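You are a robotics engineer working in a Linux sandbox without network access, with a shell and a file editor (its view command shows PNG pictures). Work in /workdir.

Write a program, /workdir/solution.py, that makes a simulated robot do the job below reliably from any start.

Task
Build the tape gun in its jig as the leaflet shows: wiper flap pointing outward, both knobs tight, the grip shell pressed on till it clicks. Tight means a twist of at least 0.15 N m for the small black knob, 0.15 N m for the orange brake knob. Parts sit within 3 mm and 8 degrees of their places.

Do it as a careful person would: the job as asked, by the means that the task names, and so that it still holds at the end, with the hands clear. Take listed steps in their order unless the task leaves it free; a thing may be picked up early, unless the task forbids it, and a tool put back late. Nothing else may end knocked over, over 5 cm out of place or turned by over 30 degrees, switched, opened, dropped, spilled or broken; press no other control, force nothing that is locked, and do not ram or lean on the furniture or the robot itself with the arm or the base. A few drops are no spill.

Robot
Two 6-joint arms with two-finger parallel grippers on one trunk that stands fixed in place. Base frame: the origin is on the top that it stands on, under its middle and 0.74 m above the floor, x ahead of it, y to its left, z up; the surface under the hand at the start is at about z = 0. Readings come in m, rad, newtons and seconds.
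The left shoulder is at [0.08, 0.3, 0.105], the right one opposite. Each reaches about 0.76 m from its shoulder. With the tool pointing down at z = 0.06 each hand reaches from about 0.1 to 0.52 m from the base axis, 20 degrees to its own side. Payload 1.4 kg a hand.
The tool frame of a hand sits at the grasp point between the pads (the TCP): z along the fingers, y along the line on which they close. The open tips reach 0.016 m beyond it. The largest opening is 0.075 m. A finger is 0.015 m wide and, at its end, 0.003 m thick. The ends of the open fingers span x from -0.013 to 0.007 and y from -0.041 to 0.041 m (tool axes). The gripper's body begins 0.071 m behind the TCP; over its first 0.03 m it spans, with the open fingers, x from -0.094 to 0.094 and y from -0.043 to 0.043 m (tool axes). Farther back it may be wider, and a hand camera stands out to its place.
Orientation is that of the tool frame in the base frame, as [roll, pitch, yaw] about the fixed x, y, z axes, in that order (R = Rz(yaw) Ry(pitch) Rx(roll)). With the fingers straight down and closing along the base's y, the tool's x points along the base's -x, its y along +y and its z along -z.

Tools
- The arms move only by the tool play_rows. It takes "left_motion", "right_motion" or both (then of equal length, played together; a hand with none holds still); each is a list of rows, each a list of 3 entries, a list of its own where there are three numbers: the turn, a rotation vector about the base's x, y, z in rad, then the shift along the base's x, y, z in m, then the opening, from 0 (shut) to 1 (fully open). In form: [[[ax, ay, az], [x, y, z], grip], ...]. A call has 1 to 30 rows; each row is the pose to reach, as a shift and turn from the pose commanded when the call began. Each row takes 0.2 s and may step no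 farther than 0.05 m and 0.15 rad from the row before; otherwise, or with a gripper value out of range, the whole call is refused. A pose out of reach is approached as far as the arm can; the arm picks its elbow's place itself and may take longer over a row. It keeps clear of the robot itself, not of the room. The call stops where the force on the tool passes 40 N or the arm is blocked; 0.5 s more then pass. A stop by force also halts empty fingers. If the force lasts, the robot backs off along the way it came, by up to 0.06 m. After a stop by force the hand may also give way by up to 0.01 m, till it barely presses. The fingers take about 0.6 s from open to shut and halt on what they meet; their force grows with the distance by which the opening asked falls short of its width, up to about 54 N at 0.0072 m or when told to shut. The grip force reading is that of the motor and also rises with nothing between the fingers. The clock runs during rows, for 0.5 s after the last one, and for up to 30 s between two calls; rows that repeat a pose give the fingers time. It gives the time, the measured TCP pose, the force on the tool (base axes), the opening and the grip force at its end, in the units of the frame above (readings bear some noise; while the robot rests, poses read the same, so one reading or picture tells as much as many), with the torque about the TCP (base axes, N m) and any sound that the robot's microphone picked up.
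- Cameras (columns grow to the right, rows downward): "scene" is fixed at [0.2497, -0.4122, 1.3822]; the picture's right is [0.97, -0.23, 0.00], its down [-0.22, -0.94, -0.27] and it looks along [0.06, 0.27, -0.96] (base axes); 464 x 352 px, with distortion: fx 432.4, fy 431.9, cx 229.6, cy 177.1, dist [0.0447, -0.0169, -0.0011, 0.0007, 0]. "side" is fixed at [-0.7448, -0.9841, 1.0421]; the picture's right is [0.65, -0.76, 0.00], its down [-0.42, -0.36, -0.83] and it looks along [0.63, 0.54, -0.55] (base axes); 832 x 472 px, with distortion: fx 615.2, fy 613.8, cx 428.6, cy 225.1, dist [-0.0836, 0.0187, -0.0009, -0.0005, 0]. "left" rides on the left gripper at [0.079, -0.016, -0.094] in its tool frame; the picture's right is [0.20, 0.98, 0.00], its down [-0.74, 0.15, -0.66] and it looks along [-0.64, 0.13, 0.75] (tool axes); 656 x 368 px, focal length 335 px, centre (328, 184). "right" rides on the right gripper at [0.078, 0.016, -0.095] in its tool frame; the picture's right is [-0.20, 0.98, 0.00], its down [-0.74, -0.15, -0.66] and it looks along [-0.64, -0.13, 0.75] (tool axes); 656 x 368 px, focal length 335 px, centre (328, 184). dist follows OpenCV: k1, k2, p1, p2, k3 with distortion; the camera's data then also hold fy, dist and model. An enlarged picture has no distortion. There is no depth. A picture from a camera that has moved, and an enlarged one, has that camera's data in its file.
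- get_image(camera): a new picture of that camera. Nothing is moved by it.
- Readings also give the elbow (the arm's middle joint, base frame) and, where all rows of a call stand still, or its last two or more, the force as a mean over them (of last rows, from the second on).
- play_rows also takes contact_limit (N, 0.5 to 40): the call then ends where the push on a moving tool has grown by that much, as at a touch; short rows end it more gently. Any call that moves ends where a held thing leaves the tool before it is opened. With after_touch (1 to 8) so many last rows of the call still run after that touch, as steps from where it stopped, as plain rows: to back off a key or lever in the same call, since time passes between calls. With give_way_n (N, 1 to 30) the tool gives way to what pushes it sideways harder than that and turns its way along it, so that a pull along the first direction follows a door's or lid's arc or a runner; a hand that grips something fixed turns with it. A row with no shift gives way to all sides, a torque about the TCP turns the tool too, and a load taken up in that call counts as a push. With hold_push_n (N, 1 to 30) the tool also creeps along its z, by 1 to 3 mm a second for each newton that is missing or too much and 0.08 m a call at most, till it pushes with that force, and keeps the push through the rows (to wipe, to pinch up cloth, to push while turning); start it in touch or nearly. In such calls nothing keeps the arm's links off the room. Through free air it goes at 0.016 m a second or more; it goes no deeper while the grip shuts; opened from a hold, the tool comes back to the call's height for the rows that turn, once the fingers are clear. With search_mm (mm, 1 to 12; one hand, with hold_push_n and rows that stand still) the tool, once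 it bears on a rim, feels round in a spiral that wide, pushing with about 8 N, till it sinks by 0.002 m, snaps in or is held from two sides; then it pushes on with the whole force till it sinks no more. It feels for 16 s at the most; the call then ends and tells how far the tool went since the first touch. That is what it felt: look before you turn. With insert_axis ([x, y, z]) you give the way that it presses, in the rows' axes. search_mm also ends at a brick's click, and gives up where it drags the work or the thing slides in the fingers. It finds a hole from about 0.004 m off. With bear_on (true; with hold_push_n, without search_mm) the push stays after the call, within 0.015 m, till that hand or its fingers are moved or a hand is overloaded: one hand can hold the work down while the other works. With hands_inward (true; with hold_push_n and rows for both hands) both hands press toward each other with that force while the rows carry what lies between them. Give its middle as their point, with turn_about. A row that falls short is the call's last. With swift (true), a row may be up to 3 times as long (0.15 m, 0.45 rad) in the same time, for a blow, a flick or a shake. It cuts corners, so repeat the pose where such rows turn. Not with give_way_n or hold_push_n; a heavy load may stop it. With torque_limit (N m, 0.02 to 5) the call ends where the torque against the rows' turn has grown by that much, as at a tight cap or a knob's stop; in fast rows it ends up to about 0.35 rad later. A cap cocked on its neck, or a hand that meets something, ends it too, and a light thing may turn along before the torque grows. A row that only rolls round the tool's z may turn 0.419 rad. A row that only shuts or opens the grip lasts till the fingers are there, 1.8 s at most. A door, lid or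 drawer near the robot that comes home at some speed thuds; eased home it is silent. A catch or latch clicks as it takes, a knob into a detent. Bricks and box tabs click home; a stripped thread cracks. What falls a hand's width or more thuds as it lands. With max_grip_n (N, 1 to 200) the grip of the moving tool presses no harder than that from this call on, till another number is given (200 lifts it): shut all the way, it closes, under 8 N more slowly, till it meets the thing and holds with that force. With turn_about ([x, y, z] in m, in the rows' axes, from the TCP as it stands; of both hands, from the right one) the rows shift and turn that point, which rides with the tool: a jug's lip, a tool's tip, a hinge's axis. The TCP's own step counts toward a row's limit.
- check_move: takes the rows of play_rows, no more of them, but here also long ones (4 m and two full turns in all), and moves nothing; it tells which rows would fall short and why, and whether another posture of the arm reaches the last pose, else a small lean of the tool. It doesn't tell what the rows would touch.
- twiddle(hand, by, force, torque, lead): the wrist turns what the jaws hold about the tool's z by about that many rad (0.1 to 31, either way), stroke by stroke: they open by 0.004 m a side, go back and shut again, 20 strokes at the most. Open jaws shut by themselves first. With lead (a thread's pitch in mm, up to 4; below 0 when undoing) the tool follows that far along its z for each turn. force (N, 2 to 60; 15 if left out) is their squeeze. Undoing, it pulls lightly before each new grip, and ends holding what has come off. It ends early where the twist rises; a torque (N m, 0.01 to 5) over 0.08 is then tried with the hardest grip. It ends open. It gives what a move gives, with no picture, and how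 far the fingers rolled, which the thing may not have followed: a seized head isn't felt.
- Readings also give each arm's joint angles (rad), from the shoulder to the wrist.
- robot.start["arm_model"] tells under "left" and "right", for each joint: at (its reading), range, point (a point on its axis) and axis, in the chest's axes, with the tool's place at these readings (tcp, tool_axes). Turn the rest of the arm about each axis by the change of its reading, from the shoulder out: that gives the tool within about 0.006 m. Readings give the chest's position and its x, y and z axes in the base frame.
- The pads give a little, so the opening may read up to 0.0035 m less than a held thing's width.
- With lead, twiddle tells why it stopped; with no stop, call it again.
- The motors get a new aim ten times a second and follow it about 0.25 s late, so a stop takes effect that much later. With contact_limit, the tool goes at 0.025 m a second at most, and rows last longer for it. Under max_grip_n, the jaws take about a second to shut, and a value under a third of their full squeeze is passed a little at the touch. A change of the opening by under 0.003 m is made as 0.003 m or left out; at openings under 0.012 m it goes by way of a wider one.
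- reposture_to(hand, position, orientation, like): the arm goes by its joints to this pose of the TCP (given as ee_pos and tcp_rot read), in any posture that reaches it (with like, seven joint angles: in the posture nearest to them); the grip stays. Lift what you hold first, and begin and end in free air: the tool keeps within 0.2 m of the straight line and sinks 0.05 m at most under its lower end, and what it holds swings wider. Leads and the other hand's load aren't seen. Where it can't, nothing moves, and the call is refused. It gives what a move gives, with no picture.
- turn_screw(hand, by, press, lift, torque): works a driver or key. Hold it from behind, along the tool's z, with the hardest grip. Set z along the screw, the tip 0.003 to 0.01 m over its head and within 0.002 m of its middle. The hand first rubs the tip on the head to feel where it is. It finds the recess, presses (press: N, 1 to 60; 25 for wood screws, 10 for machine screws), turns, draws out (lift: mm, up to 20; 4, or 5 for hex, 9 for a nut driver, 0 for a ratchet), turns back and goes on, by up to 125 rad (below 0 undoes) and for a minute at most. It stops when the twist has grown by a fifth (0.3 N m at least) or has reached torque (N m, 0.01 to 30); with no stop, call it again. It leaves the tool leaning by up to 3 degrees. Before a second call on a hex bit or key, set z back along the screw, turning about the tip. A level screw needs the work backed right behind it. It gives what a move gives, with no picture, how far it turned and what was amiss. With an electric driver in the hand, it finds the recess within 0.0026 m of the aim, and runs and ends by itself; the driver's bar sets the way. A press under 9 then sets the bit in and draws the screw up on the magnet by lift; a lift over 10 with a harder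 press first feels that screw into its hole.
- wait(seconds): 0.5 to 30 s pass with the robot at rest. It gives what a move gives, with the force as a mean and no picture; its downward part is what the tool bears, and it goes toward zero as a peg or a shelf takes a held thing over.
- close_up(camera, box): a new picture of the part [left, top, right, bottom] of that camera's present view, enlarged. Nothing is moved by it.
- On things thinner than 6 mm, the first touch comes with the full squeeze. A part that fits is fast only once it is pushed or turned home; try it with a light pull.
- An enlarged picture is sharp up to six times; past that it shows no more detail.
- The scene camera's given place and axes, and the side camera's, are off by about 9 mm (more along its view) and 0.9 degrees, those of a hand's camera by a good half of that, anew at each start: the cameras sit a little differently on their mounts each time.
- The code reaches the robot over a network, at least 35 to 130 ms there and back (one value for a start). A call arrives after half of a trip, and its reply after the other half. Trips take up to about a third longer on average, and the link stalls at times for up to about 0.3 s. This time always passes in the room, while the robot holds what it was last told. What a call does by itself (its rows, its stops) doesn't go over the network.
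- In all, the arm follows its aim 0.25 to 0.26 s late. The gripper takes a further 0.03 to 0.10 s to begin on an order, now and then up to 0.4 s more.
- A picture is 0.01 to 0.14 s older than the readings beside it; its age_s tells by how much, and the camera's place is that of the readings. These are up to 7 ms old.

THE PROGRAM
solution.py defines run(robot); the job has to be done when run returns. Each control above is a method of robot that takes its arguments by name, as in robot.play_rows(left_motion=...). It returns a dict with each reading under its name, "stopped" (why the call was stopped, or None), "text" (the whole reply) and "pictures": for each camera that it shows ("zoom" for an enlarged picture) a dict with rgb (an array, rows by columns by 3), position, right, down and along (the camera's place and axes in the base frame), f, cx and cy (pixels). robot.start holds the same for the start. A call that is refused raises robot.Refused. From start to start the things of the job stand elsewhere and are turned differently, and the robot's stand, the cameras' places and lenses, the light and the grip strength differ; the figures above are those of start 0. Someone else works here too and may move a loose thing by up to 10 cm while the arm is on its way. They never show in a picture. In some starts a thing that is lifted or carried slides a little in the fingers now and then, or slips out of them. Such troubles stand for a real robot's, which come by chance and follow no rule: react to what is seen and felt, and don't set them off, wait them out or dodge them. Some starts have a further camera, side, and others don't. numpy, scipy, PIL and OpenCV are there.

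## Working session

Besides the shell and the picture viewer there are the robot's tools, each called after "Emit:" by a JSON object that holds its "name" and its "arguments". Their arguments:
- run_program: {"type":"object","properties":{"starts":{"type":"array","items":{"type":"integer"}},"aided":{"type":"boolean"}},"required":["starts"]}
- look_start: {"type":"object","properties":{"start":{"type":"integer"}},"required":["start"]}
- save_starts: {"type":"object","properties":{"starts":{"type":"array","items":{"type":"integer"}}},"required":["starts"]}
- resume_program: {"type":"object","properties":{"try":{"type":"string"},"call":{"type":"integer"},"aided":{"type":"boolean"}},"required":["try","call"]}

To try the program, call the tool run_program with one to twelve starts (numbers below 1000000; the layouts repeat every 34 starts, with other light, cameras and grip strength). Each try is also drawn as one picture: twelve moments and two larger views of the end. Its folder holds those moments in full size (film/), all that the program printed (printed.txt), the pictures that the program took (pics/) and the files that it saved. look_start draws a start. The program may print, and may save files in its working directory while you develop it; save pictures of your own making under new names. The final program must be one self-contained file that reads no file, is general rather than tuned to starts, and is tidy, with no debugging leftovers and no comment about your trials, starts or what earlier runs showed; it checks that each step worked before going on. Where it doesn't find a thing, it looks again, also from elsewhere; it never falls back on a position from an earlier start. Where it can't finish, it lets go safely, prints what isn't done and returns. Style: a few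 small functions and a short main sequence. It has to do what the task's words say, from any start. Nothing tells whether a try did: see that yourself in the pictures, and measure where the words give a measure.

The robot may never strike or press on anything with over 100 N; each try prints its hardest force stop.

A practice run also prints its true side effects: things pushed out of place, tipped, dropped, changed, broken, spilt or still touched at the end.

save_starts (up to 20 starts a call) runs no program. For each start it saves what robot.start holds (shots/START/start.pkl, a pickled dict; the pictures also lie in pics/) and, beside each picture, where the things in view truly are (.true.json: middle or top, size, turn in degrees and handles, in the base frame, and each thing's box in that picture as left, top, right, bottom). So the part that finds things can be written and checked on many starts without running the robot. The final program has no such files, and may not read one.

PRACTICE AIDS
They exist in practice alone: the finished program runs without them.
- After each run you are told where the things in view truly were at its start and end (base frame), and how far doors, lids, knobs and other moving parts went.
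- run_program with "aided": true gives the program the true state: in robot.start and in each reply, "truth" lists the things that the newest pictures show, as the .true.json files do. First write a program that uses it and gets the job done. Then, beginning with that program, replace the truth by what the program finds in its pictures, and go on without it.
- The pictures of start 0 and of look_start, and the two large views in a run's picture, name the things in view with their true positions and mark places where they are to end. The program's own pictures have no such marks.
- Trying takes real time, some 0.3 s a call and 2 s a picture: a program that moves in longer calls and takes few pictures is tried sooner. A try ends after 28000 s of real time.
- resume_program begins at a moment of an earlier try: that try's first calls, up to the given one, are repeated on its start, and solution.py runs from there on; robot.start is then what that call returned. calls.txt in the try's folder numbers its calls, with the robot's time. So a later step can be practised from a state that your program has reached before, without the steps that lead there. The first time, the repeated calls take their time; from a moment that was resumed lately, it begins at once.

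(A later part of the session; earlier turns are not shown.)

Emit:
{"name": "look_start", "arguments": {"start": 12}}

```text
time_s: 0.0
left_ee_pos: [0.2103, 0.621, 0.1083]
left_tcp_rot: [3.124, -0.007, -3.14]
left_force: [0.4, -0.4, -1.0]
left_moment: [-0.01, 0.0, 0.02]
left_opening: 0.075
left_grasp_force: 0.0
left_joint angles: [-1.019, 0.389, 0.0, 1.424, 1.316, 1.585, -1.018]
left_elbow: [0.1229, 0.4019, 0.3491]
right_ee_pos: [0.398, -0.2965, 0.119]
right_tcp_rot: [3.137, -0.031, -3.141]
right_force: [0.0, -0.3, -0.9]
right_moment: [-0.01, 0.02, 0.0]
right_opening: 0.075
right_grasp_force: 0.1
right_joint angles: [0.007, 0.464, 0.0, 1.281, 1.429, 1.566, 0.007]
right_elbow: [0.198, -0.299, 0.3411]
chest position: [-0.0, 0.0001, 0.105]
chest axes: [[1.0, 0.0, 0.0], [0.0, 1.0, 0.0], [0.0, 0.0, 1.0]]
pictures: runs/004_start12/pics/000_scene.png, runs/004_start12/pics/000_right.png, runs/004_start12/pics/000_left.png, runs/004_start12/pics/000_side.png
```

```bash
cd /workdir; ls -R runs/003_start10; cat runs/003_start10/calls.txt; cat > dev/mont.py <<'E'
import sys
from PIL import Image
def mont(files,out,cols=2,scale=1.0):
    ims=[Image.open(f).convert('RGB') for f in files]
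    if scale!=1: ims=[i.resize((int(i.width*scale),int(i.height*scale)),Image.LANCZOS) for i in ims]
    w=max(i.width for i in ims);h=max(i.height for i in ims)
    rows=(len(ims)+cols-1)//cols
    W=Image.new('RGB',(w*cols,h*rows))
    for k,i in enumerate(ims): W.paste(i,((k%cols)*w,(k//cols)*h))
    W.save(out)
if __name__=='__main__':
    mont(sys.argv[4:],sys.argv[1],int(sys.argv[2]),float(sys.argv[3]))
E
python3 dev/mont.py view/a.png 2 1.8 runs/003_start10/leaf[1-4].png;python3 dev/mont.py view/b.png 2 1.8 runs/003_start10/jig.png runs/003_start10/rest.png; python3 dev/mont.py view/c.png 2 1 runs/004_start12/pics/*.png
```

```text
runs/003_start10:
calls.txt
film
film.png
jig.png
leaf.png
leaf1.png
leaf2.png
leaf3.png
leaf4.png
pics
printed.txt
rest.png
solution.py

runs/003_start10/film:
00_0s.png
01_0s.png
02_0s.png
03_0s.png
04_0s.png
05_0s.png
06_1s.png
07_1s.png
08_1s.png
09_1s.png
10_1s.png
11_1s.png

runs/003_start10/pics:
000_left.json
000_left.png
000_right.json
000_right.png
000_scene.json
000_scene.png
000_side.json
000_side.png
001_zoom.json
001_zoom.png
002_zoom.json
002_zoom.png
003_zoom.json
003_zoom.png
004_zoom.json
004_zoom.png
005_zoom.json
005_zoom.png
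006_zoom.json
006_zoom.png
007_zoom.json
007_zoom.png
1 0.1 s close_up
2 0.2 s close_up
3 0.4 s close_up
4 0.6 s close_up
5 0.8 s close_up
6 0.9 s close_up
7 1.1 s close_up
```

View /workdir/view/a.png

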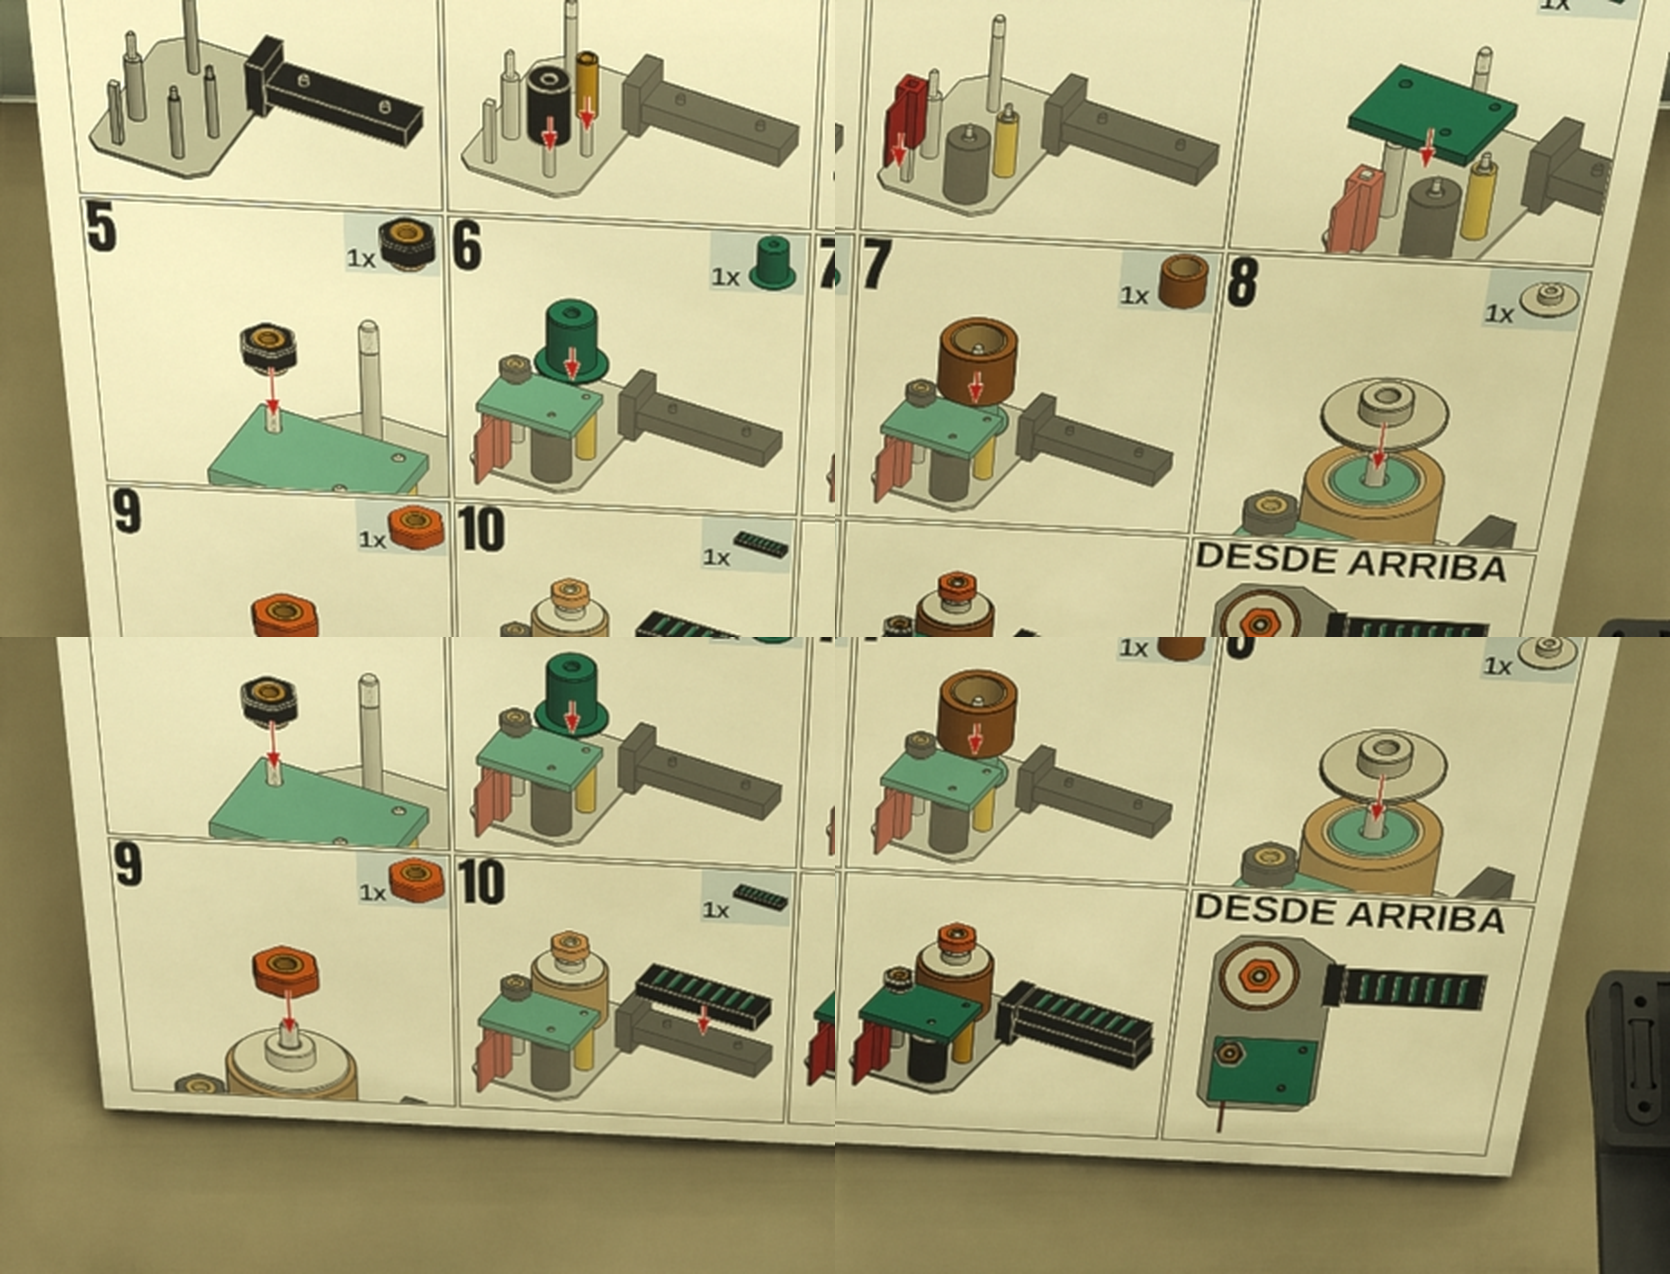

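View /workdir/view/b.png

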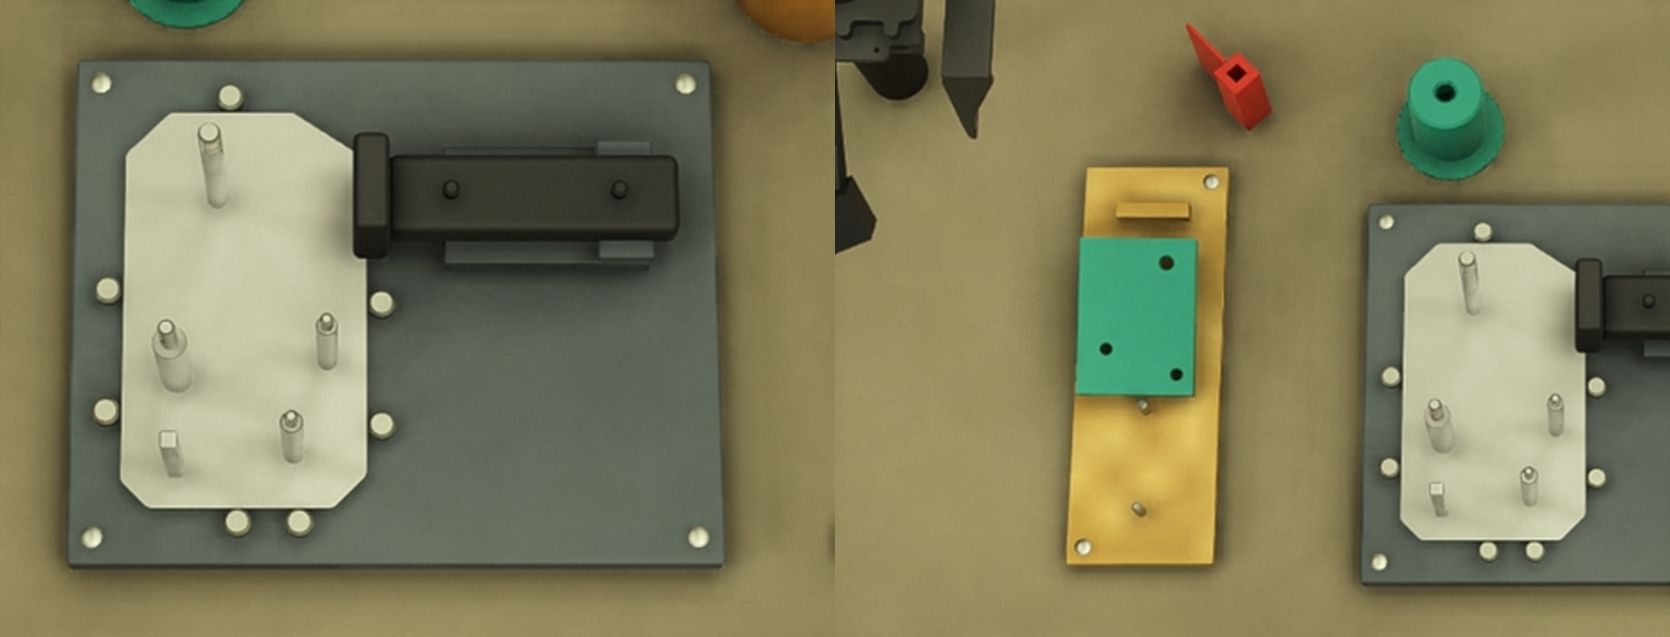

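View /workdir/view/c.png

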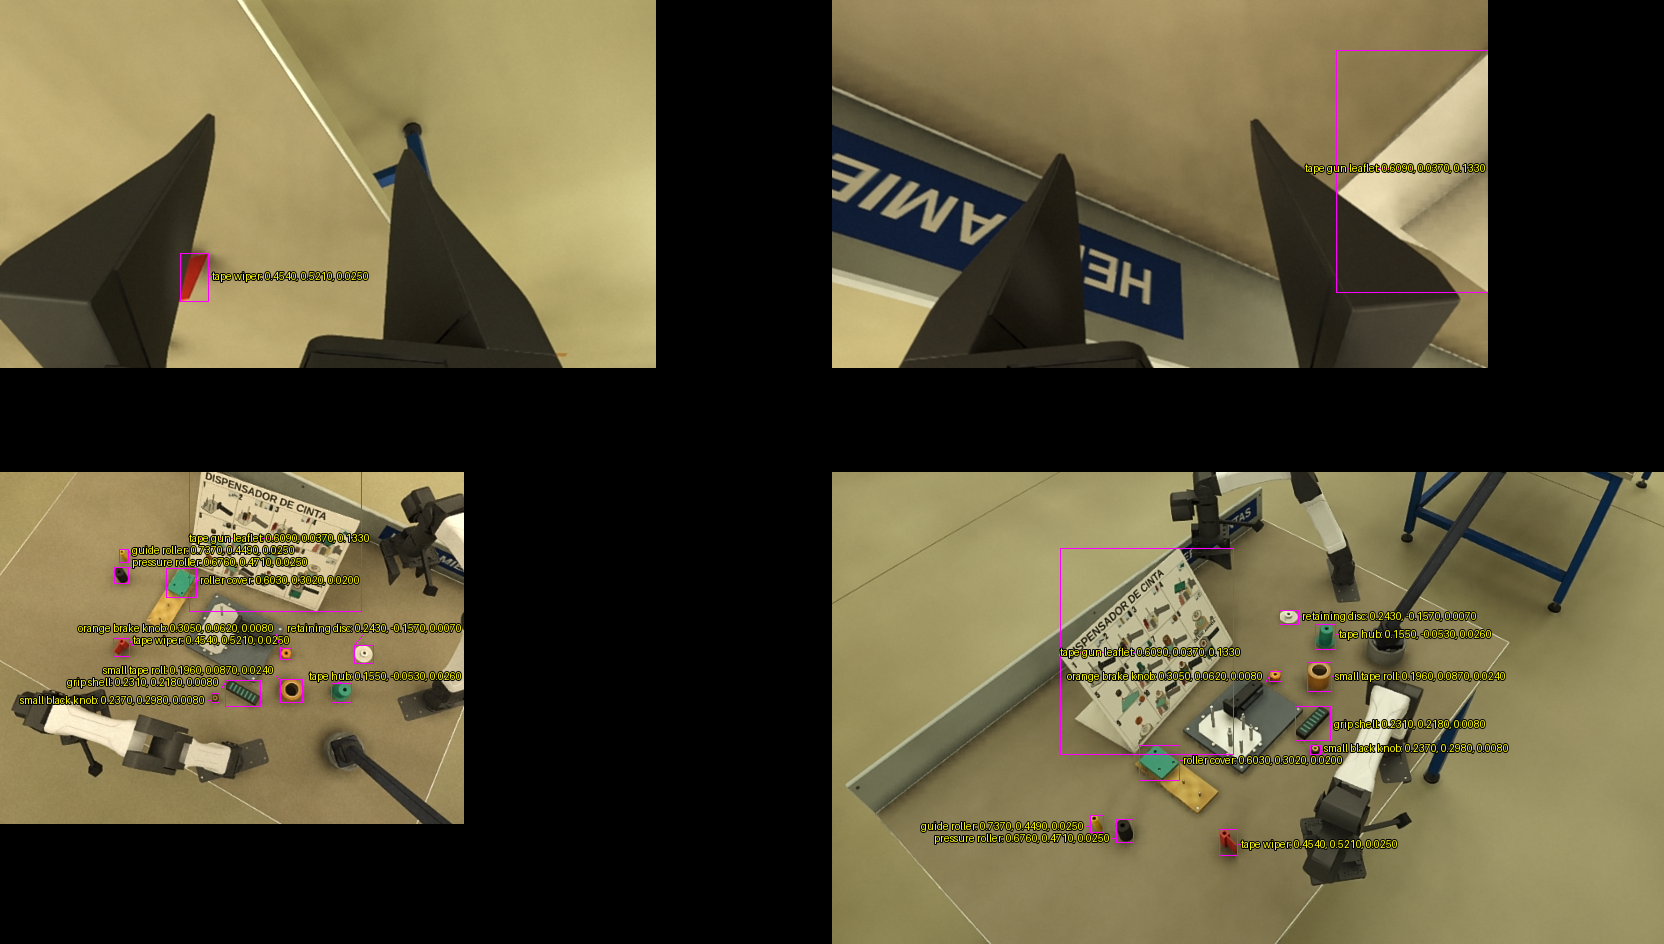

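```bash
cd /workdir; cat > dev/kin0.py <<'E'
import numpy as np,pickle
from scipy.spatial.transform import Rotation as Ro
np.set_printoptions(precision=4,suppress=True,linewidth=160)
def fk(m,q):
    R=np.eye(3);p=np.zeros(3)
    pts=[];axs=[]
    for i in range(7):
        a=np.array(m['axis'][i]);o=np.array(m['point'][i])
        pts.append(R@o+p);axs.append(R@a)
        if i==2: continue
        r=Ro.from_rotvec(a/np.linalg.norm(a)*(q[i]-m['at'][i])).as_matrix()
        p=p+R@(o-r@o);R=R@r
    return R@np.array(m['tool_axes']).T,R@np.array(m['tcp'])+p,np.array(pts),np.array(axs)
if __name__=='__main__':
  for s in (0,1,12,2):
    d=pickle.load(open(f'shots/{s}/start.pkl','rb'))
    print(s,d['left_ee_pos'],d['right_ee_pos'],d['chest position'])
    for h in ('left','right'):
        m=d['arm_model'][h]
        R,p,pts,axs=fk(m,[0,0,0,np.pi/2,np.pi/2,np.pi/2,0])
        if s<2: print(h,R,p,'\n',np.hstack([pts,axs]))
  for s in range(34):
    d=pickle.load(open(f'shots/{s}/start.pkl','rb'))
    sc=d['pictures']['scene']
    print(s,d['left_ee_pos'],d['right_ee_pos'],sc['position'],sc['rgb'].shape[:2],sc['f'],sc.get('model'),'side' in d['pictures'] and (d['pictures']['side']['position'],d['pictures']['side']['f']), d['pictures']['left']['rgb'].shape[:2],d['pictures']['left']['f'])
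E
python3 dev/kin0.py
```

```text
0 [0.3939, 0.2961, 0.1147] [0.3987, -0.296, 0.1179] [0.0, 0.0, 0.1048]
left [[-1.  0. -0.]
 [-0.  1.  0.]
 [ 0.  0. -1.]] [0.281  0.3    0.0838] 
 [[ 0.06    0.3    -0.0409  0.      0.     -1.    ]
 [ 0.08    0.2999  0.      0.0001  1.      0.    ]
 [ 0.08    0.2999  0.      0.      0.      0.    ]
 [ 0.08    0.3     0.2641  0.0001  1.     -0.    ]
 [ 0.325   0.2999  0.3241  0.0001  1.      0.    ]
 [ 0.3645  0.3     0.2501  1.     -0.0001 -0.0001]
 [ 0.3249  0.3     0.2147  0.     -0.      1.    ]]
right [[-1.      0.0001 -0.    ]
 [ 0.0001  1.     -0.0001]
 [ 0.0001 -0.0001 -1.0001]] [ 0.281  -0.3001  0.0838] 
 [[ 0.06   -0.3    -0.0409  0.      0.      1.    ]
 [ 0.08   -0.2999  0.      0.0001  1.      0.    ]
 [ 0.08   -0.2999  0.      0.      0.      0.    ]
 [ 0.0799 -0.3     0.264   0.0001  1.      0.    ]
 [ 0.325  -0.3     0.324   0.0001  1.      0.    ]
 [ 0.3644 -0.3     0.25   -1.      0.0001 -0.    ]
 [ 0.3249 -0.3001  0.2148 -0.     -0.0001 -1.0001]]
1 [0.3981, 0.2968, 0.112] [0.3987, -0.2963, 0.1188] [0.0, -0.0001, 0.105]
left [[-1.      0.      0.0002]
 [ 0.0001  1.     -0.0001]
 [-0.0002  0.     -1.    ]] [0.2811 0.2999 0.0838] 
 [[ 0.06    0.3    -0.0409  0.      0.     -1.    ]
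 [ 0.08    0.2999  0.      0.0001  1.      0.    ]
 [ 0.08    0.2999  0.      0.      0.      0.    ]
 [ 0.08    0.3     0.2641  0.0001  1.      0.    ]
 [ 0.325   0.2999  0.324   0.0001  1.      0.    ]
 [ 0.3645  0.3     0.25    1.     -0.0001  0.0002]
 [ 0.325   0.2999  0.2148 -0.0002  0.0001  1.    ]]
right [[-1.      0.      0.0001]
 [ 0.      1.      0.0001]
 [-0.0001  0.0001 -1.    ]] [ 0.281  -0.3     0.0837] 
 [[ 0.06   -0.3    -0.0409  0.      0.      1.    ]
 [ 0.08   -0.2999  0.     -0.0001  1.      0.    ]
 [ 0.08   -0.2999  0.      0.      0.      0.    ]
 [ 0.08   -0.3     0.264  -0.0001  1.      0.    ]
 [ 0.325  -0.3     0.3241 -0.0001  1.     -0.    ]
 [ 0.3645 -0.3     0.2501 -1.     -0.0001 -0.0001]
 [ 0.325  -0.3     0.2147  0.0001  0.0001 -1.    ]]
12 [0.2103, 0.621, 0.1083] [0.398, -0.2965, 0.119] [-0.0, 0.0001, 0.105]
2 [0.3974, 0.2962, 0.1183] [0.161, -0.5421, 0.1243] [0.0001, 0.0001, 0.1053]
0 [0.3939, 0.2961, 0.1147] [0.3987, -0.296, 0.1179] [ 0.2497 -0.4122  1.3822] (352, 464) 432.4 radial (array([-0.7448, -0.9841,  1.0421]), 615.2) (368, 656) 334.8
1 [0.3981, 0.2968, 0.112] [0.3987, -0.2963, 0.1188] [-0.1178 -0.1493  1.38  ] (352, 464) 468.9 radial (array([ 0.9465, -0.1086,  0.7406]), 525.0) (368, 656) 334.8
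2 [0.3974, 0.2962, 0.1183] [0.161, -0.5421, 0.1243] [-0.0254 -0.3444  1.4603] (352, 464) 468.9 radial (array([ 0.7005, -0.8429,  0.7561]), 472.3) (368, 656) 334.8
3 [0.397, 0.2966, 0.1124] [0.1727, -0.5359, 0.1193] [-0.038   0.2611  1.3509] (352, 464) 468.9 radial (array([0.5405, 0.3734, 0.9264]), 541.6) (368, 656) 334.8
4 [0.3977, 0.2962, 0.1122] [0.3984, -0.2966, 0.1189] [ 0.121  -0.367   1.1219] (352, 464) 446.3 radial (array([-0.1202,  0.4257,  0.922 ]), 615.2) (368, 656) 334.8
5 [0.3976, 0.2963, 0.1123] [0.3986, -0.2964, 0.1191] [ 0.1662 -0.2277  0.9949] (352, 464) 335.1 radial (array([0.9776, 0.2103, 0.6478]), 518.4) (368, 656) 334.8
6 [0.3922, 0.2961, 0.1141] [0.3977, -0.2967, 0.1194] [ 0.0584 -0.274   1.114 ] (352, 464) 365.2 radial (array([ 0.8997, -0.3718,  0.8064]), 495.1) (368, 656) 334.8
7 [0.3986, 0.2961, 0.124] [0.3965, -0.2962, 0.1261] [ 0.0917 -0.0826  1.134 ] (352, 464) 346.6 radial (array([-0.1111, -0.819 ,  1.1856]), 603.1) (368, 656) 334.8
8 [0.3982, 0.2968, 0.1122] [0.3988, -0.2964, 0.1186] [-0.0777 -0.1134  1.4514] (352, 464) 468.9 radial (array([0.893 , 0.077 , 0.8255]), 487.9) (368, 656) 334.8
9 [0.3978, 0.2966, 0.1084] [0.3984, -0.2963, 0.1189] [0.2468 0.3058 1.0905] (352, 464) 328.0 radial (array([-0.8238,  1.1376,  0.9773]), 615.2) (368, 656) 334.8
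10 [0.3969, 0.2966, 0.1124] [0.3983, -0.2963, 0.1192] [ 0.0128 -0.0127  1.0937] (352, 464) 437.2 radial (array([ 1.1292, -0.0537,  1.1235]), 615.2) (368, 656) 334.8
11 [0.3986, 0.2961, 0.1101] [0.3985, -0.2966, 0.1169] [ 0.1234 -0.2195  1.0331] (352, 464) 387.2 radial (array([-0.3506,  1.266 ,  1.0256]), 615.2) (368, 656) 334.8
12 [0.2103, 0.621, 0.1083] [0.398, -0.2965, 0.119] [0.0878 0.2974 1.1219] (352, 464) 388.1 radial (array([0.4397, 1.0712, 1.2235]), 615.2) (368, 656) 334.8
13 [0.3979, 0.2968, 0.1123] [0.3993, -0.2963, 0.1187] [0.0252 0.0905 0.997 ] (352, 464) 320.8 radial (array([ 0.8513, -0.247 ,  0.7847]), 491.6) (368, 656) 334.8
14 [0.3991, 0.2966, 0.1097] [0.3989, -0.2967, 0.1175] [-0.1189 -0.0547  1.0165] (352, 464) 368.2 radial (array([1.0278, 0.0238, 1.1349]), 615.2) (368, 656) 334.8
15 [0.3971, 0.2961, 0.114] [0.397, -0.2964, 0.1211] [-0.2186  0.3364  1.3468] (352, 464) 468.9 radial (array([ 1.1928, -0.2463,  0.9349]), 615.2) (368, 656) 334.8
16 [0.3985, 0.297, 0.1127] [0.3981, -0.2966, 0.1194] [-0.0378 -0.233   1.038 ] (352, 464) 400.3 radial (array([ 1.0013, -0.2188,  0.6861]), 615.2) (368, 656) 334.8
17 [0.397, 0.2967, 0.1129] [0.3978, -0.2967, 0.1201] [ 0.3426 -0.2813  1.0859] (352, 464) 360.3 radial (array([0.0084, 0.3407, 0.8978]), 579.5) (368, 656) 334.8
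18 [0.189, 0.63, 0.1111] [0.399, -0.2964, 0.1191] [0.0186 0.1036 1.1147] (352, 464) 414.0 radial (array([0.4462, 0.7455, 0.8964]), 454.5) (368, 656) 334.8
19 [0.3971, 0.2963, 0.1117] [0.3992, -0.2965, 0.1183] [ 0.1395 -0.1619  0.9749] (352, 464) 419.2 radial (array([ 1.1081, -0.4854,  0.8253]), 615.2) (368, 656) 334.8
20 [0.3971, 0.2965, 0.1119] [0.398, -0.2963, 0.1191] [ 0.1155 -0.1449  1.0893] (352, 464) 370.4 radial (array([-0.7623,  1.611 ,  1.3798]), 615.2) (368, 656) 334.8
21 [0.3982, 0.296, 0.1122] [0.3987, -0.2971, 0.1188] [-0.0122 -0.0359  1.0919] (352, 464) 454.9 radial (array([-0.0874,  0.9867,  1.4849]), 615.2) (368, 656) 334.8
22 [0.3974, 0.2963, 0.1125] [0.3987, -0.2965, 0.1188] [0.3093 0.0365 1.057 ] (352, 464) 278.6 radial (array([-0.2329,  0.9231,  1.3447]), 615.2) (368, 656) 334.8
23 [0.399, 0.2958, 0.121] [0.3977, -0.2963, 0.1253] [0.0469 0.1502 1.1002] (352, 464) 374.5 radial (array([-0.4222, -0.7645,  0.9991]), 615.2) (368, 656) 334.8
24 [0.3989, 0.2971, 0.1088] [0.3991, -0.2966, 0.1183] [0.4331 0.1161 1.0869] (352, 464) 332.8 radial (array([-0.3108, -0.6728,  1.1848]), 615.2) (368, 656) 334.8
25 [0.3976, 0.2963, 0.1185] [0.3959, -0.2967, 0.1251] [-0.0268  0.1378  1.095 ] (352, 464) 421.8 radial (array([-0.5803,  0.7365,  1.4709]), 615.2) (368, 656) 334.8
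26 [0.3993, 0.2968, 0.1126] [0.3985, -0.2963, 0.1193] [ 0.0304 -0.141   1.0085] (352, 464) 430.1 radial (array([ 0.7738, -0.1355,  0.8797]), 510.4) (368, 656) 334.8
27 [0.3939, 0.2963, 0.1181] [0.3955, -0.2965, 0.1242] [0.1647 0.2153 1.4409] (352, 464) 468.9 radial (array([0.0147, 0.5467, 0.9296]), 610.8) (368, 656) 334.8
28 [0.398, 0.2963, 0.1123] [0.3988, -0.2965, 0.119] [0.1384 0.0124 1.0902] (352, 464) 339.8 radial (array([-0.1244, -0.6464,  1.2178]), 615.2) (368, 656) 334.8
29 [0.3971, 0.2966, 0.1196] [0.3959, -0.2965, 0.1263] [-0.0182  0.0655  1.4611] (352, 464) 468.9 radial (array([0.996 , 0.0493, 0.8092]), 502.0) (368, 656) 334.8
30 [0.3974, 0.2962, 0.1125] [0.3979, -0.2964, 0.1188] [-0.0215  0.2176  1.0866] (352, 464) 321.6 radial (array([0.9533, 0.206 , 0.7925]), 537.3) (368, 656) 334.8
31 [0.3979, 0.2958, 0.1122] [0.3982, -0.2963, 0.1187] [ 0.3831 -0.3941  1.466 ] (352, 464) 421.6 radial (array([0.0774, 0.4477, 0.8963]), 520.2) (368, 656) 334.8
32 [0.398, 0.296, 0.113] [0.3979, -0.2964, 0.12] [ 0.2186 -0.1478  1.1169] (352, 464) 365.3 radial (array([-0.3905,  0.477 ,  0.6928]), 615.2) (368, 656) 334.8
33 [0.3933, 0.2964, 0.1136] [0.188, -0.6302, 0.1185] [ 0.0151 -0.0559  1.0996] (352, 464) 354.5 radial (array([-0.0849,  0.462 ,  0.8038]), 603.7) (368, 656) 334.8
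```

```bash
cd /workdir; cat > dev/truth.py <<'E'
import json,glob,numpy as np
NS={"tape gun frame":'frame',"pressure roller":'proller',"guide roller":'groller',"tape wiper":'wiper',"roller cover":'cover',"small black knob":'bknob',"tape hub":'hub',"small tape roll":'roll',"retaining disc":'disc',"orange brake knob":'oknob',"grip shell":'shell',"tape gun leaflet":'leaflet'}
def truth(s):
    T={}
    for f in sorted(glob.glob(f'/workdir/shots/{s%34}/pics/*.true.json')):
        for t in json.load(open(f))['things']: T[NS[t['name']]]=t
    return T
if __name__=='__main__':
  for s in range(34):
    T=truth(s)
    out=[]
    for n in list(NS.values())[:-1]:
        if n not in T: out.append('-');continue
        c=np.array(T[n]['centre'][:2])
        l=np.linalg.norm(c-[.06,.3]);r=np.linalg.norm(c-[.06,-.3])
        out.append(f"{n[:4]} {l*100:2.0f}/{r*100:2.0f}")
    print(f'{s:2d}',' '.join(out),[(n,t['tilt']) for n,t in T.items() if t['tilt']], T['cover']['centre'][2])
E
python3 dev/truth.py
```

```text
 0 fram 52/33 prol 28/66 grol 23/44 wipe 31/59 cove 38/51 bkno 57/51 hub 79/44 roll 73/34 disc 75/25 okno 47/18 shel 62/46 [('cover', 10)] 0.019
 1 fram 40/42 prol 25/39 grol 38/74 wipe 33/33 cove 36/65 bkno 47/53 hub 43/26 roll 73/45 disc 58/47 okno 45/58 shel 62/36 [] 0.02
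 2 fram 65/28 prol 44/56 grol 76/46 wipe 66/44 cove 50/43 bkno 37/42 hub 98/54 roll 82/23 disc 80/27 okno 69/17 shel 82/46 [] 0.02
 3 fram 60/29 prol 33/54 grol 50/55 wipe 39/53 cove 45/43 bkno 59/45 hub 68/46 roll 89/44 disc 81/28 okno 74/30 shel 71/13 [('cover', 10)] 0.019
 4 fram 56/31 prol 32/36 grol 26/37 wipe 42/23 cove 44/49 bkno 31/49 hub 55/49 roll 66/12 disc 73/37 okno 81/36 shel 89/52 [] 0.02
 5 fram 40/42 prol 35/57 grol 47/57 wipe 33/76 cove 32/63 bkno 53/63 hub 51/27 roll 65/49 disc 50/17 okno 35/33 shel 58/40 [('cover', 10)] 0.019
 6 fram 56/31 prol 30/31 grol 58/55 wipe 39/34 cove 44/49 bkno 55/49 hub 62/48 roll 83/32 disc 75/20 okno 42/39 shel 86/44 [('wiper', 90)] 0.02
 7 fram 48/36 prol 34/69 grol 34/44 wipe 19/47 cove 39/56 bkno 28/71 hub 75/18 roll 73/43 disc 53/17 okno 57/45 shel 65/29 [] 0.02
 8 fram 60/29 prol 41/20 grol 34/59 wipe 51/39 cove 47/45 bkno 41/29 hub 90/41 roll 83/41 disc 93/39 okno 60/17 shel 70/46 [] 0.02
 9 fram 30/59 prol 31/87 grol 37/92 wipe 20/46 cove 35/81 bkno 15/51 hub 44/38 roll 46/26 disc 55/45 okno 34/34 shel 53/59 [('cover', 10)] 0.019
10 fram 41/35 prol 40/74 grol 29/32 wipe 42/60 cove 29/56 bkno 25/37 hub 45/51 roll 61/39 disc 54/17 okno 69/41 shel 78/41 [('cover', 10)] 0.019
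11 fram 40/42 prol 27/71 grol 30/37 wipe 22/70 cove 36/65 bkno 53/59 hub 58/53 roll 68/26 disc 48/21 okno 42/19 shel 58/38 [] 0.02
12 - prol 64/99 grol 69/101 wipe 45/91 cove 54/81 bkno 18/62 hub 37/26 roll 25/41 disc 49/23 okno 34/44 shel 19/55 [] 0.02
13 fram 40/42 prol 27/54 grol 38/71 wipe 20/58 cove 36/65 bkno 48/54 hub 36/57 roll 38/30 disc 59/26 okno 55/53 shel 61/40 [('wiper', 90)] 0.02
14 fram 33/43 prol 18/43 grol 32/61 wipe 27/81 cove 28/65 bkno 38/80 hub 64/27 roll 37/26 disc 62/40 okno 52/44 shel 42/58 [('cover', 12)] 0.02
15 fram 34/50 prol 18/55 grol 43/91 wipe 11/53 cove 35/73 bkno 19/71 hub 41/28 roll 50/40 disc 50/17 okno 56/34 shel 53/52 [] 0.02
16 fram 52/33 prol 25/52 grol 21/56 wipe 38/41 cove 38/51 bkno 30/58 hub 39/25 roll 72/23 disc 54/17 okno 31/34 shel 82/35 [('wiper', 90), ('cover', 10)] 0.019
17 fram 56/31 prol 55/55 grol 51/56 wipe 31/48 cove 44/49 bkno 23/53 hub 81/30 roll 80/43 disc 71/29 okno 88/33 shel 59/48 [] 0.02
18 fram 30/59 prol 15/73 grol 49/94 wipe 39/88 cove 38/82 bkno 14/61 hub 45/47 roll 60/39 disc 34/27 okno 39/41 shel 26/39 [] 0.02
19 fram 34/50 prol 23/46 grol 25/75 wipe 42/31 cove 35/72 bkno 42/70 hub 46/41 roll 47/64 disc 56/55 okno 63/40 shel 58/32 [] 0.02
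20 fram 34/50 prol 28/63 grol 52/91 wipe 23/70 cove 36/73 bkno 15/69 hub 63/28 roll 64/41 disc 41/26 okno 31/32 shel 54/50 [] 0.02
21 fram 48/36 prol 16/64 grol 43/75 wipe 30/34 cove 36/54 bkno 22/56 hub 64/48 roll 71/43 disc 65/29 okno 38/24 shel 81/45 [('cover', 9)] 0.019
22 fram 48/36 prol 49/51 grol 48/69 wipe 25/59 cove 40/57 bkno 35/61 hub 68/39 roll 42/18 disc 81/49 okno 65/52 shel 77/36 [] 0.02
23 fram 40/42 prol 18/58 grol 21/41 wipe 39/75 cove 33/63 bkno 46/74 hub 33/29 roll 65/50 disc 67/22 okno 56/25 shel 76/49 [('cover', 10)] 0.019
24 fram 48/36 prol 35/64 grol 49/76 wipe 21/47 cove 37/55 bkno 21/58 hub 72/36 roll 65/44 disc 60/18 okno 64/27 shel 78/29 [] 0.02
25 fram 49/29 prol 25/40 grol 35/37 wipe 32/34 cove 34/48 bkno 50/49 hub 55/47 roll 67/38 disc 41/21 okno 66/17 shel 82/44 [('cover', 11)] 0.019
26 fram 40/42 prol 45/59 grol 22/65 wipe 23/49 cove 37/65 bkno 23/70 hub 61/47 roll 51/25 disc 68/37 okno 25/42 shel 57/14 [] 0.02
27 fram 34/50 prol 34/79 grol 34/65 wipe 23/41 cove 36/73 bkno 41/82 hub 42/26 roll 63/29 disc 49/46 okno 55/31 shel 68/53 [] 0.02
28 fram 48/36 prol 26/58 grol 36/76 wipe 50/54 cove 39/56 bkno 30/37 hub 62/30 roll 79/37 disc 35/30 okno 52/11 shel 66/47 [] 0.02
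29 fram 40/42 prol 45/70 grol 44/63 wipe 23/46 cove 36/65 bkno 38/84 hub 25/37 roll 58/47 disc 54/34 okno 75/58 shel 61/27 [] 0.02
30 fram 30/59 prol 43/96 grol 31/84 wipe 19/76 cove 37/81 bkno 42/72 hub 37/25 roll 50/45 disc 53/35 okno 48/52 shel 19/44 [] 0.02
31 fram 60/29 prol 41/27 grol 73/26 wipe 25/43 cove 47/46 bkno 50/60 hub 76/42 roll 81/25 disc 94/42 okno 83/32 shel 60/48 [] 0.02
32 fram 43/28 prol 38/55 grol 50/42 wipe 19/42 cove 30/50 bkno 53/38 hub 45/15 roll 65/34 disc 59/23 okno 36/45 shel 79/32 [] 0.02
33 fram 65/28 prol 28/36 grol 60/49 wipe 42/47 cove 48/41 bkno 64/41 hub 79/32 roll 93/56 disc 87/36 okno 82/42 shel 73/44 [] 0.02
```

```bash
cd /workdir; cat > solution.py <<'E'
import numpy as np, time, pickle, os, sys
from scipy.spatial.transform import Rotation as Ro
def run(robot):
    print(os.getcwd(), [a for a in dir(robot) if not a.startswith('_')])
    print(robot.start.get('truth'))
    def show(n,r):
        print('---',n,time.time()-t0,list(r.keys()),list(r.get('pictures',{}).keys()));print(r['text'])
    t0=time.time()
    r=robot.play_rows(left_motion=[[[0,0,0],[-0.02*i,0,0.01*i],1] for i in range(1,5)]);show('rows',r)
    r=robot.check_move(left_motion=[[[0,0,0],[0.1,0,0.1],1]]);show('check',r)
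    r=robot.reposture_to(hand='left',position=[0.27,0.07,0.13],orientation=[np.pi,0,np.pi-0.8]);show('rep',r)
    r=robot.get_image(camera='left');show('img',r)
    r=robot.get_image(camera='side');show('img',r)
    r=robot.close_up(camera='left',box=[200,60,450,200]);show('cu',r)
    r=robot.play_rows(left_motion=[[[0,0,0],[0,0,0],0]]);show('rows',r)
    r=robot.get_image(camera='left')
    r=robot.close_up(camera='left',box=[250,100,400,185])
    r=robot.reposture_to(hand='right',position=[0.27,-0.22,0.10],orientation=[np.pi,0,np.pi+1.5]);show('rep',r)
    r=robot.get_image(camera='right')
    r=robot.close_up(camera='side',box=[300,100,560,330])
    r=robot.close_up(camera='scene',box=[100,70,300,250])
E
```

```text
(no output)
```

Emit:
{"name": "run_program", "arguments": {"starts": [10], "aided": true}}

```text
start 10: the program ran to its end; ended at 6 s after 13 calls; force stops 0; side effects: none; picture: runs/005_start10/film.png
truly, at the start (base frame, m): pressure roller middle [0.463, 0.324, 0.025], turned -163.0 degrees; guide roller middle [0.126, 0.015, 0.025], turned 43.0 degrees; tape wiper middle [0.453, 0.156, 0.025], turned -135.0 degrees; roller cover middle [0.329, 0.194, 0.019], turned -91.0 degrees; tape hub middle [0.432, 0.045, 0.026], turned 23.0 degrees; small tape roll middle [0.429, -0.188, 0.024], turned -99.0 degrees; retaining disc middle [0.21, -0.217, 0.007], turned 167.0 degrees; small black knob middle [0.128, 0.061, 0.008], turned 51.0 degrees; orange brake knob middle [0.467, -0.258, 0.008], turned -146.0 degrees; grip shell middle [0.467, -0.371, 0.008], turned 141.0 degrees; tape gun frame middle [0.294, -0.034, 0.053], turned 0.0 degrees; tape gun leaflet middle [0.629, -0.045, 0.133], turned -93.0 degrees
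truly, at the end (base frame, m): pressure roller middle [0.463, 0.324, 0.025], turned -163.0 degrees; guide roller middle [0.126, 0.015, 0.025], turned 43.0 degrees; tape wiper middle [0.453, 0.156, 0.025], turned -135.0 degrees; roller cover middle [0.329, 0.194, 0.019], turned -91.0 degrees; tape hub middle [0.432, 0.045, 0.026], turned 23.0 degrees; small tape roll middle [0.429, -0.188, 0.024], turned -99.0 degrees; retaining disc middle [0.21, -0.217, 0.007], turned 167.0 degrees; small black knob middle [0.128, 0.061, 0.008], turned 51.0 degrees; orange brake knob middle [0.467, -0.258, 0.008], turned -146.0 degrees; grip shell middle [0.467, -0.371, 0.008], turned 141.0 degrees; tape gun frame middle [0.294, -0.034, 0.053], turned 0.0 degrees; tape gun leaflet middle [0.629, -0.045, 0.133], turned -93.0 degrees
'2.62 times; it has an f, cx and cy of its own', 'truth', 'pictures'] ['zoom']
2.62 times; it has an f, cx and cy of its own
--- rows 4.752819299697876 ['stopped', 'text', 'time_s', 'left_ee_pos', 'left_tcp_rot', 'left_force', 'left_mean force', 'left_moment', 'left_opening', 'left_grasp_force', 'left_joint angles', 'left_elbow', 'right_ee_pos', 'right_tcp_rot', 'right_force', 'right_mean force', 'right_moment', 'right_opening', 'right_grasp_force', 'right_joint angles', 'right_elbow', "left joints allow a turn about the tool's z of", 'chest position', 'chest axes', 'truth', 'pictures'] []
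time_s: 4.2
left_ee_pos: [0.2699, 0.0693, 0.1305]
left_tcp_rot: [-3.138, 0.007, 2.339]
left_force: [0.1, 0.2, -0.4]
left_mean force: [0.46, -0.18, 0.17]
left_moment: [0.0, 0.03, -0.01]
left_opening: 0.0
left_grasp_force: 44.1
left_joint angles: [0.827, 0.318, 0.0, 1.433, 1.384, 1.567, 0.024]
left_elbow: [0.129, 0.2248, 0.3558]
right_ee_pos: [0.3983, -0.296, 0.1192]
right_tcp_rot: [3.135, -0.033, -3.14]
right_force: [-0.6, -0.1, 0.3]
right_mean force: [-0.42, -0.06, -0.2]
right_moment: [0.01, 0.01, -0.01]
right_opening: 0.075
right_grasp_force: 0.1
right_joint angles: [0.007, 0.466, 0.0, 1.278, 1.431, 1.564, 0.007]
right_elbow: [0.1988, -0.2989, 0.341]
left joints allow a turn about the tool's z of: [2.094, -2.094]
chest position: [-0.0002, 0.0002, 0.105]
chest axes: [[1.0, 0.0, 0.0], [0.0, 1.0, 0.0], [0.0, 0.0, 1.0]]
--- rep 6.598643779754639 ['stopped', 'text', 'time_s', 'left_ee_pos', 'left_tcp_rot', 'left_force', 'left_moment', 'left_opening', 'left_grasp_force', 'left_joint angles', 'left_elbow', 'right_ee_pos', 'right_tcp_rot', 'right_force', 'right_moment', 'right_opening', 'right_grasp_force', 'right_joint angles', 'right_elbow', 'chest position', 'chest axes', 'truth', 'pictures'] []
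time_s: 5.6
left_ee_pos: [0.2697, 0.0692, 0.1305]
left_tcp_rot: [-3.138, 0.007, 2.339]
left_force: [0.1, 1.2, -0.2]
left_moment: [0.01, -0.01, -0.01]
left_opening: 0.0
left_grasp_force: 44.0
left_joint angles: [0.827, 0.318, 0.0, 1.433, 1.384, 1.567, 0.024]
left_elbow: [0.129, 0.2248, 0.3558]
right_ee_pos: [0.2708, -0.2196, 0.0997]
right_tcp_rot: [3.136, 0.005, -1.646]
right_force: [3.1, 1.0, 0.5]
right_moment: [0.02, 0.07, 0.03]
right_opening: 0.075
right_grasp_force: 0.0
right_joint angles: [0.522, -0.087, 0.0, 2.009, 1.222, 1.564, -0.974]
right_elbow: [0.0571, -0.3008, 0.3682]
chest position: [-0.0002, 0.0002, 0.105]
chest axes: [[1.0, 0.0, 0.0], [0.0, 1.0, 0.0], [0.0, 0.0, 1.0]]
```

```bash
cd /workdir; cut -c1-400 runs/005_start10/printed.txt | grep -v -E '^(right_|chest|left_elbow|left_moment)' | head -70; ls runs/005_start10/pics; python3 dev/mont.py view/a.png 3 1 runs/005_start10/pics/00[1-9]*.png
```

```text
/workdir/runs/005_start10 ['Refused', 'start']
[{'name': 'pressure roller', 'centre': [0.463, 0.324, 0.025], 'size': [0.03, 0.03, 0.05], 'yaw': -163.0, 'tilt': 0, 'foot_top_z': [0.0, 0.05]}, {'name': 'guide roller', 'centre': [0.126, 0.015, 0.025], 'size': [0.015, 0.015, 0.05], 'yaw': 43.0, 'tilt': 0, 'foot_top_z': [0.0, 0.05]}, {'name': 'tape wiper', 'centre': [0.453, 0.156, 0.025], 'size': [0.044, 0.016, 0.05], 'yaw': -135.0, 'tilt': 0, 'foo
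--- rows 0.9800534248352051 ['stopped', 'text', 'time_s', 'left_ee_pos', 'left_tcp_rot', 'left_force', 'left_moment', 'left_opening', 'left_grasp_force', 'left_joint angles', 'left_elbow', 'right_ee_pos', 'right_tcp_rot', 'right_force', 'right_moment', 'right_opening', 'right_grasp_force', 'right_joint angles', 'right_elbow', "left joints allow a turn about the tool's z of", 'chest position', 'che
time_s: 1.4
left_ee_pos: [0.3203, 0.2965, 0.1483]
left_tcp_rot: [-3.137, -0.019, -3.141]
left_force: [1.1, -0.2, -0.4]
left_opening: 0.075
left_grasp_force: 0.0
left_joint angles: [0.009, 0.143, 0.0, 1.583, 1.435, 1.566, 0.009]
left joints allow a turn about the tool's z of: [2.094, -2.094]
--- check 1.1059954166412354 ['stopped', 'text', 'left hand would fall short', 'truth', 'pictures'] []
left hand would fall short: row 1 (row 1: joint 4 at its end (1 is at the shoulder); short by 0.115 m and 0.0 rad; no clear posture reaches the last pose from here; it does with the tool turned by [0.0, -0.524, 0.0] rad about the base axes)
--- rep 2.028373956680298 ['stopped', 'text', 'time_s', 'left_ee_pos', 'left_tcp_rot', 'left_force', 'left_moment', 'left_opening', 'left_grasp_force', 'left_joint angles', 'left_elbow', 'right_ee_pos', 'right_tcp_rot', 'right_force', 'right_moment', 'right_opening', 'right_grasp_force', 'right_joint angles', 'right_elbow', 'chest position', 'chest axes', 'truth', 'pictures'] []
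time_s: 2.8
left_ee_pos: [0.2702, 0.0691, 0.1301]
left_tcp_rot: [-3.137, 0.011, 2.335]
left_force: [-1.8, 1.9, 0.2]
left_opening: 0.075
left_grasp_force: 0.1
left_joint angles: [0.827, 0.316, 0.0, 1.435, 1.381, 1.566, 0.021]
--- img 2.5866496562957764 ['stopped', 'text', 'taken', 'truth', 'pictures'] ['left']
taken
--- img 3.395280599594116 ['stopped', 'text', 'taken', 'truth', 'pictures'] ['side']
taken
--- cu 3.949077844619751 ['stopped', 'text', '2.62 times; it has an f, cx and cy of its own', 'truth', 'pictures'] ['zoom']
2.62 times; it has an f, cx and cy of its own
--- rows 4.752819299697876 ['stopped', 'text', 'time_s', 'left_ee_pos', 'left_tcp_rot', 'left_force', 'left_mean force', 'left_moment', 'left_opening', 'left_grasp_force', 'left_joint angles', 'left_elbow', 'right_ee_pos', 'right_tcp_rot', 'right_force', 'right_mean force', 'right_moment', 'right_opening', 'right_grasp_force', 'right_joint angles', 'right_elbow', "left joints allow a turn about th
time_s: 4.2
left_ee_pos: [0.2699, 0.0693, 0.1305]
left_tcp_rot: [-3.138, 0.007, 2.339]
left_force: [0.1, 0.2, -0.4]
left_mean force: [0.46, -0.18, 0.17]
left_opening: 0.0
left_grasp_force: 44.1
left_joint angles: [0.827, 0.318, 0.0, 1.433, 1.384, 1.567, 0.024]
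left joints allow a turn about the tool's z of: [2.094, -2.094]
--- rep 6.598643779754639 ['stopped', 'text', 'time_s', 'left_ee_pos', 'left_tcp_rot', 'left_force', 'left_moment', 'left_opening', 'left_grasp_force', 'left_joint angles', 'left_elbow', 'right_ee_pos', 'right_tcp_rot', 'right_force', 'right_moment', 'right_opening', 'right_grasp_force', 'right_joint angles', 'right_elbow', 'chest position', 'chest axes', 'truth', 'pictures'] []
time_s: 5.6
left_ee_pos: [0.2697, 0.0692, 0.1305]
left_tcp_rot: [-3.138, 0.007, 2.339]
left_force: [0.1, 1.2, -0.2]
left_opening: 0.0
left_grasp_force: 44.0
left_joint angles: [0.827, 0.318, 0.0, 1.433, 1.384, 1.567, 0.024]
000_left.json
000_left.png
000_right.json
000_right.png
000_scene.json
000_scene.png
000_side.json
000_side.png
004_left.json
004_left.png
005_side.json
005_side.png
006_zoom.json
006_zoom.png
008_left.json
008_left.png
009_zoom.json
009_zoom.png
012_right.json
012_right.png
013_zoom.json
013_zoom.png
014_zoom.json
014_zoom.png
```

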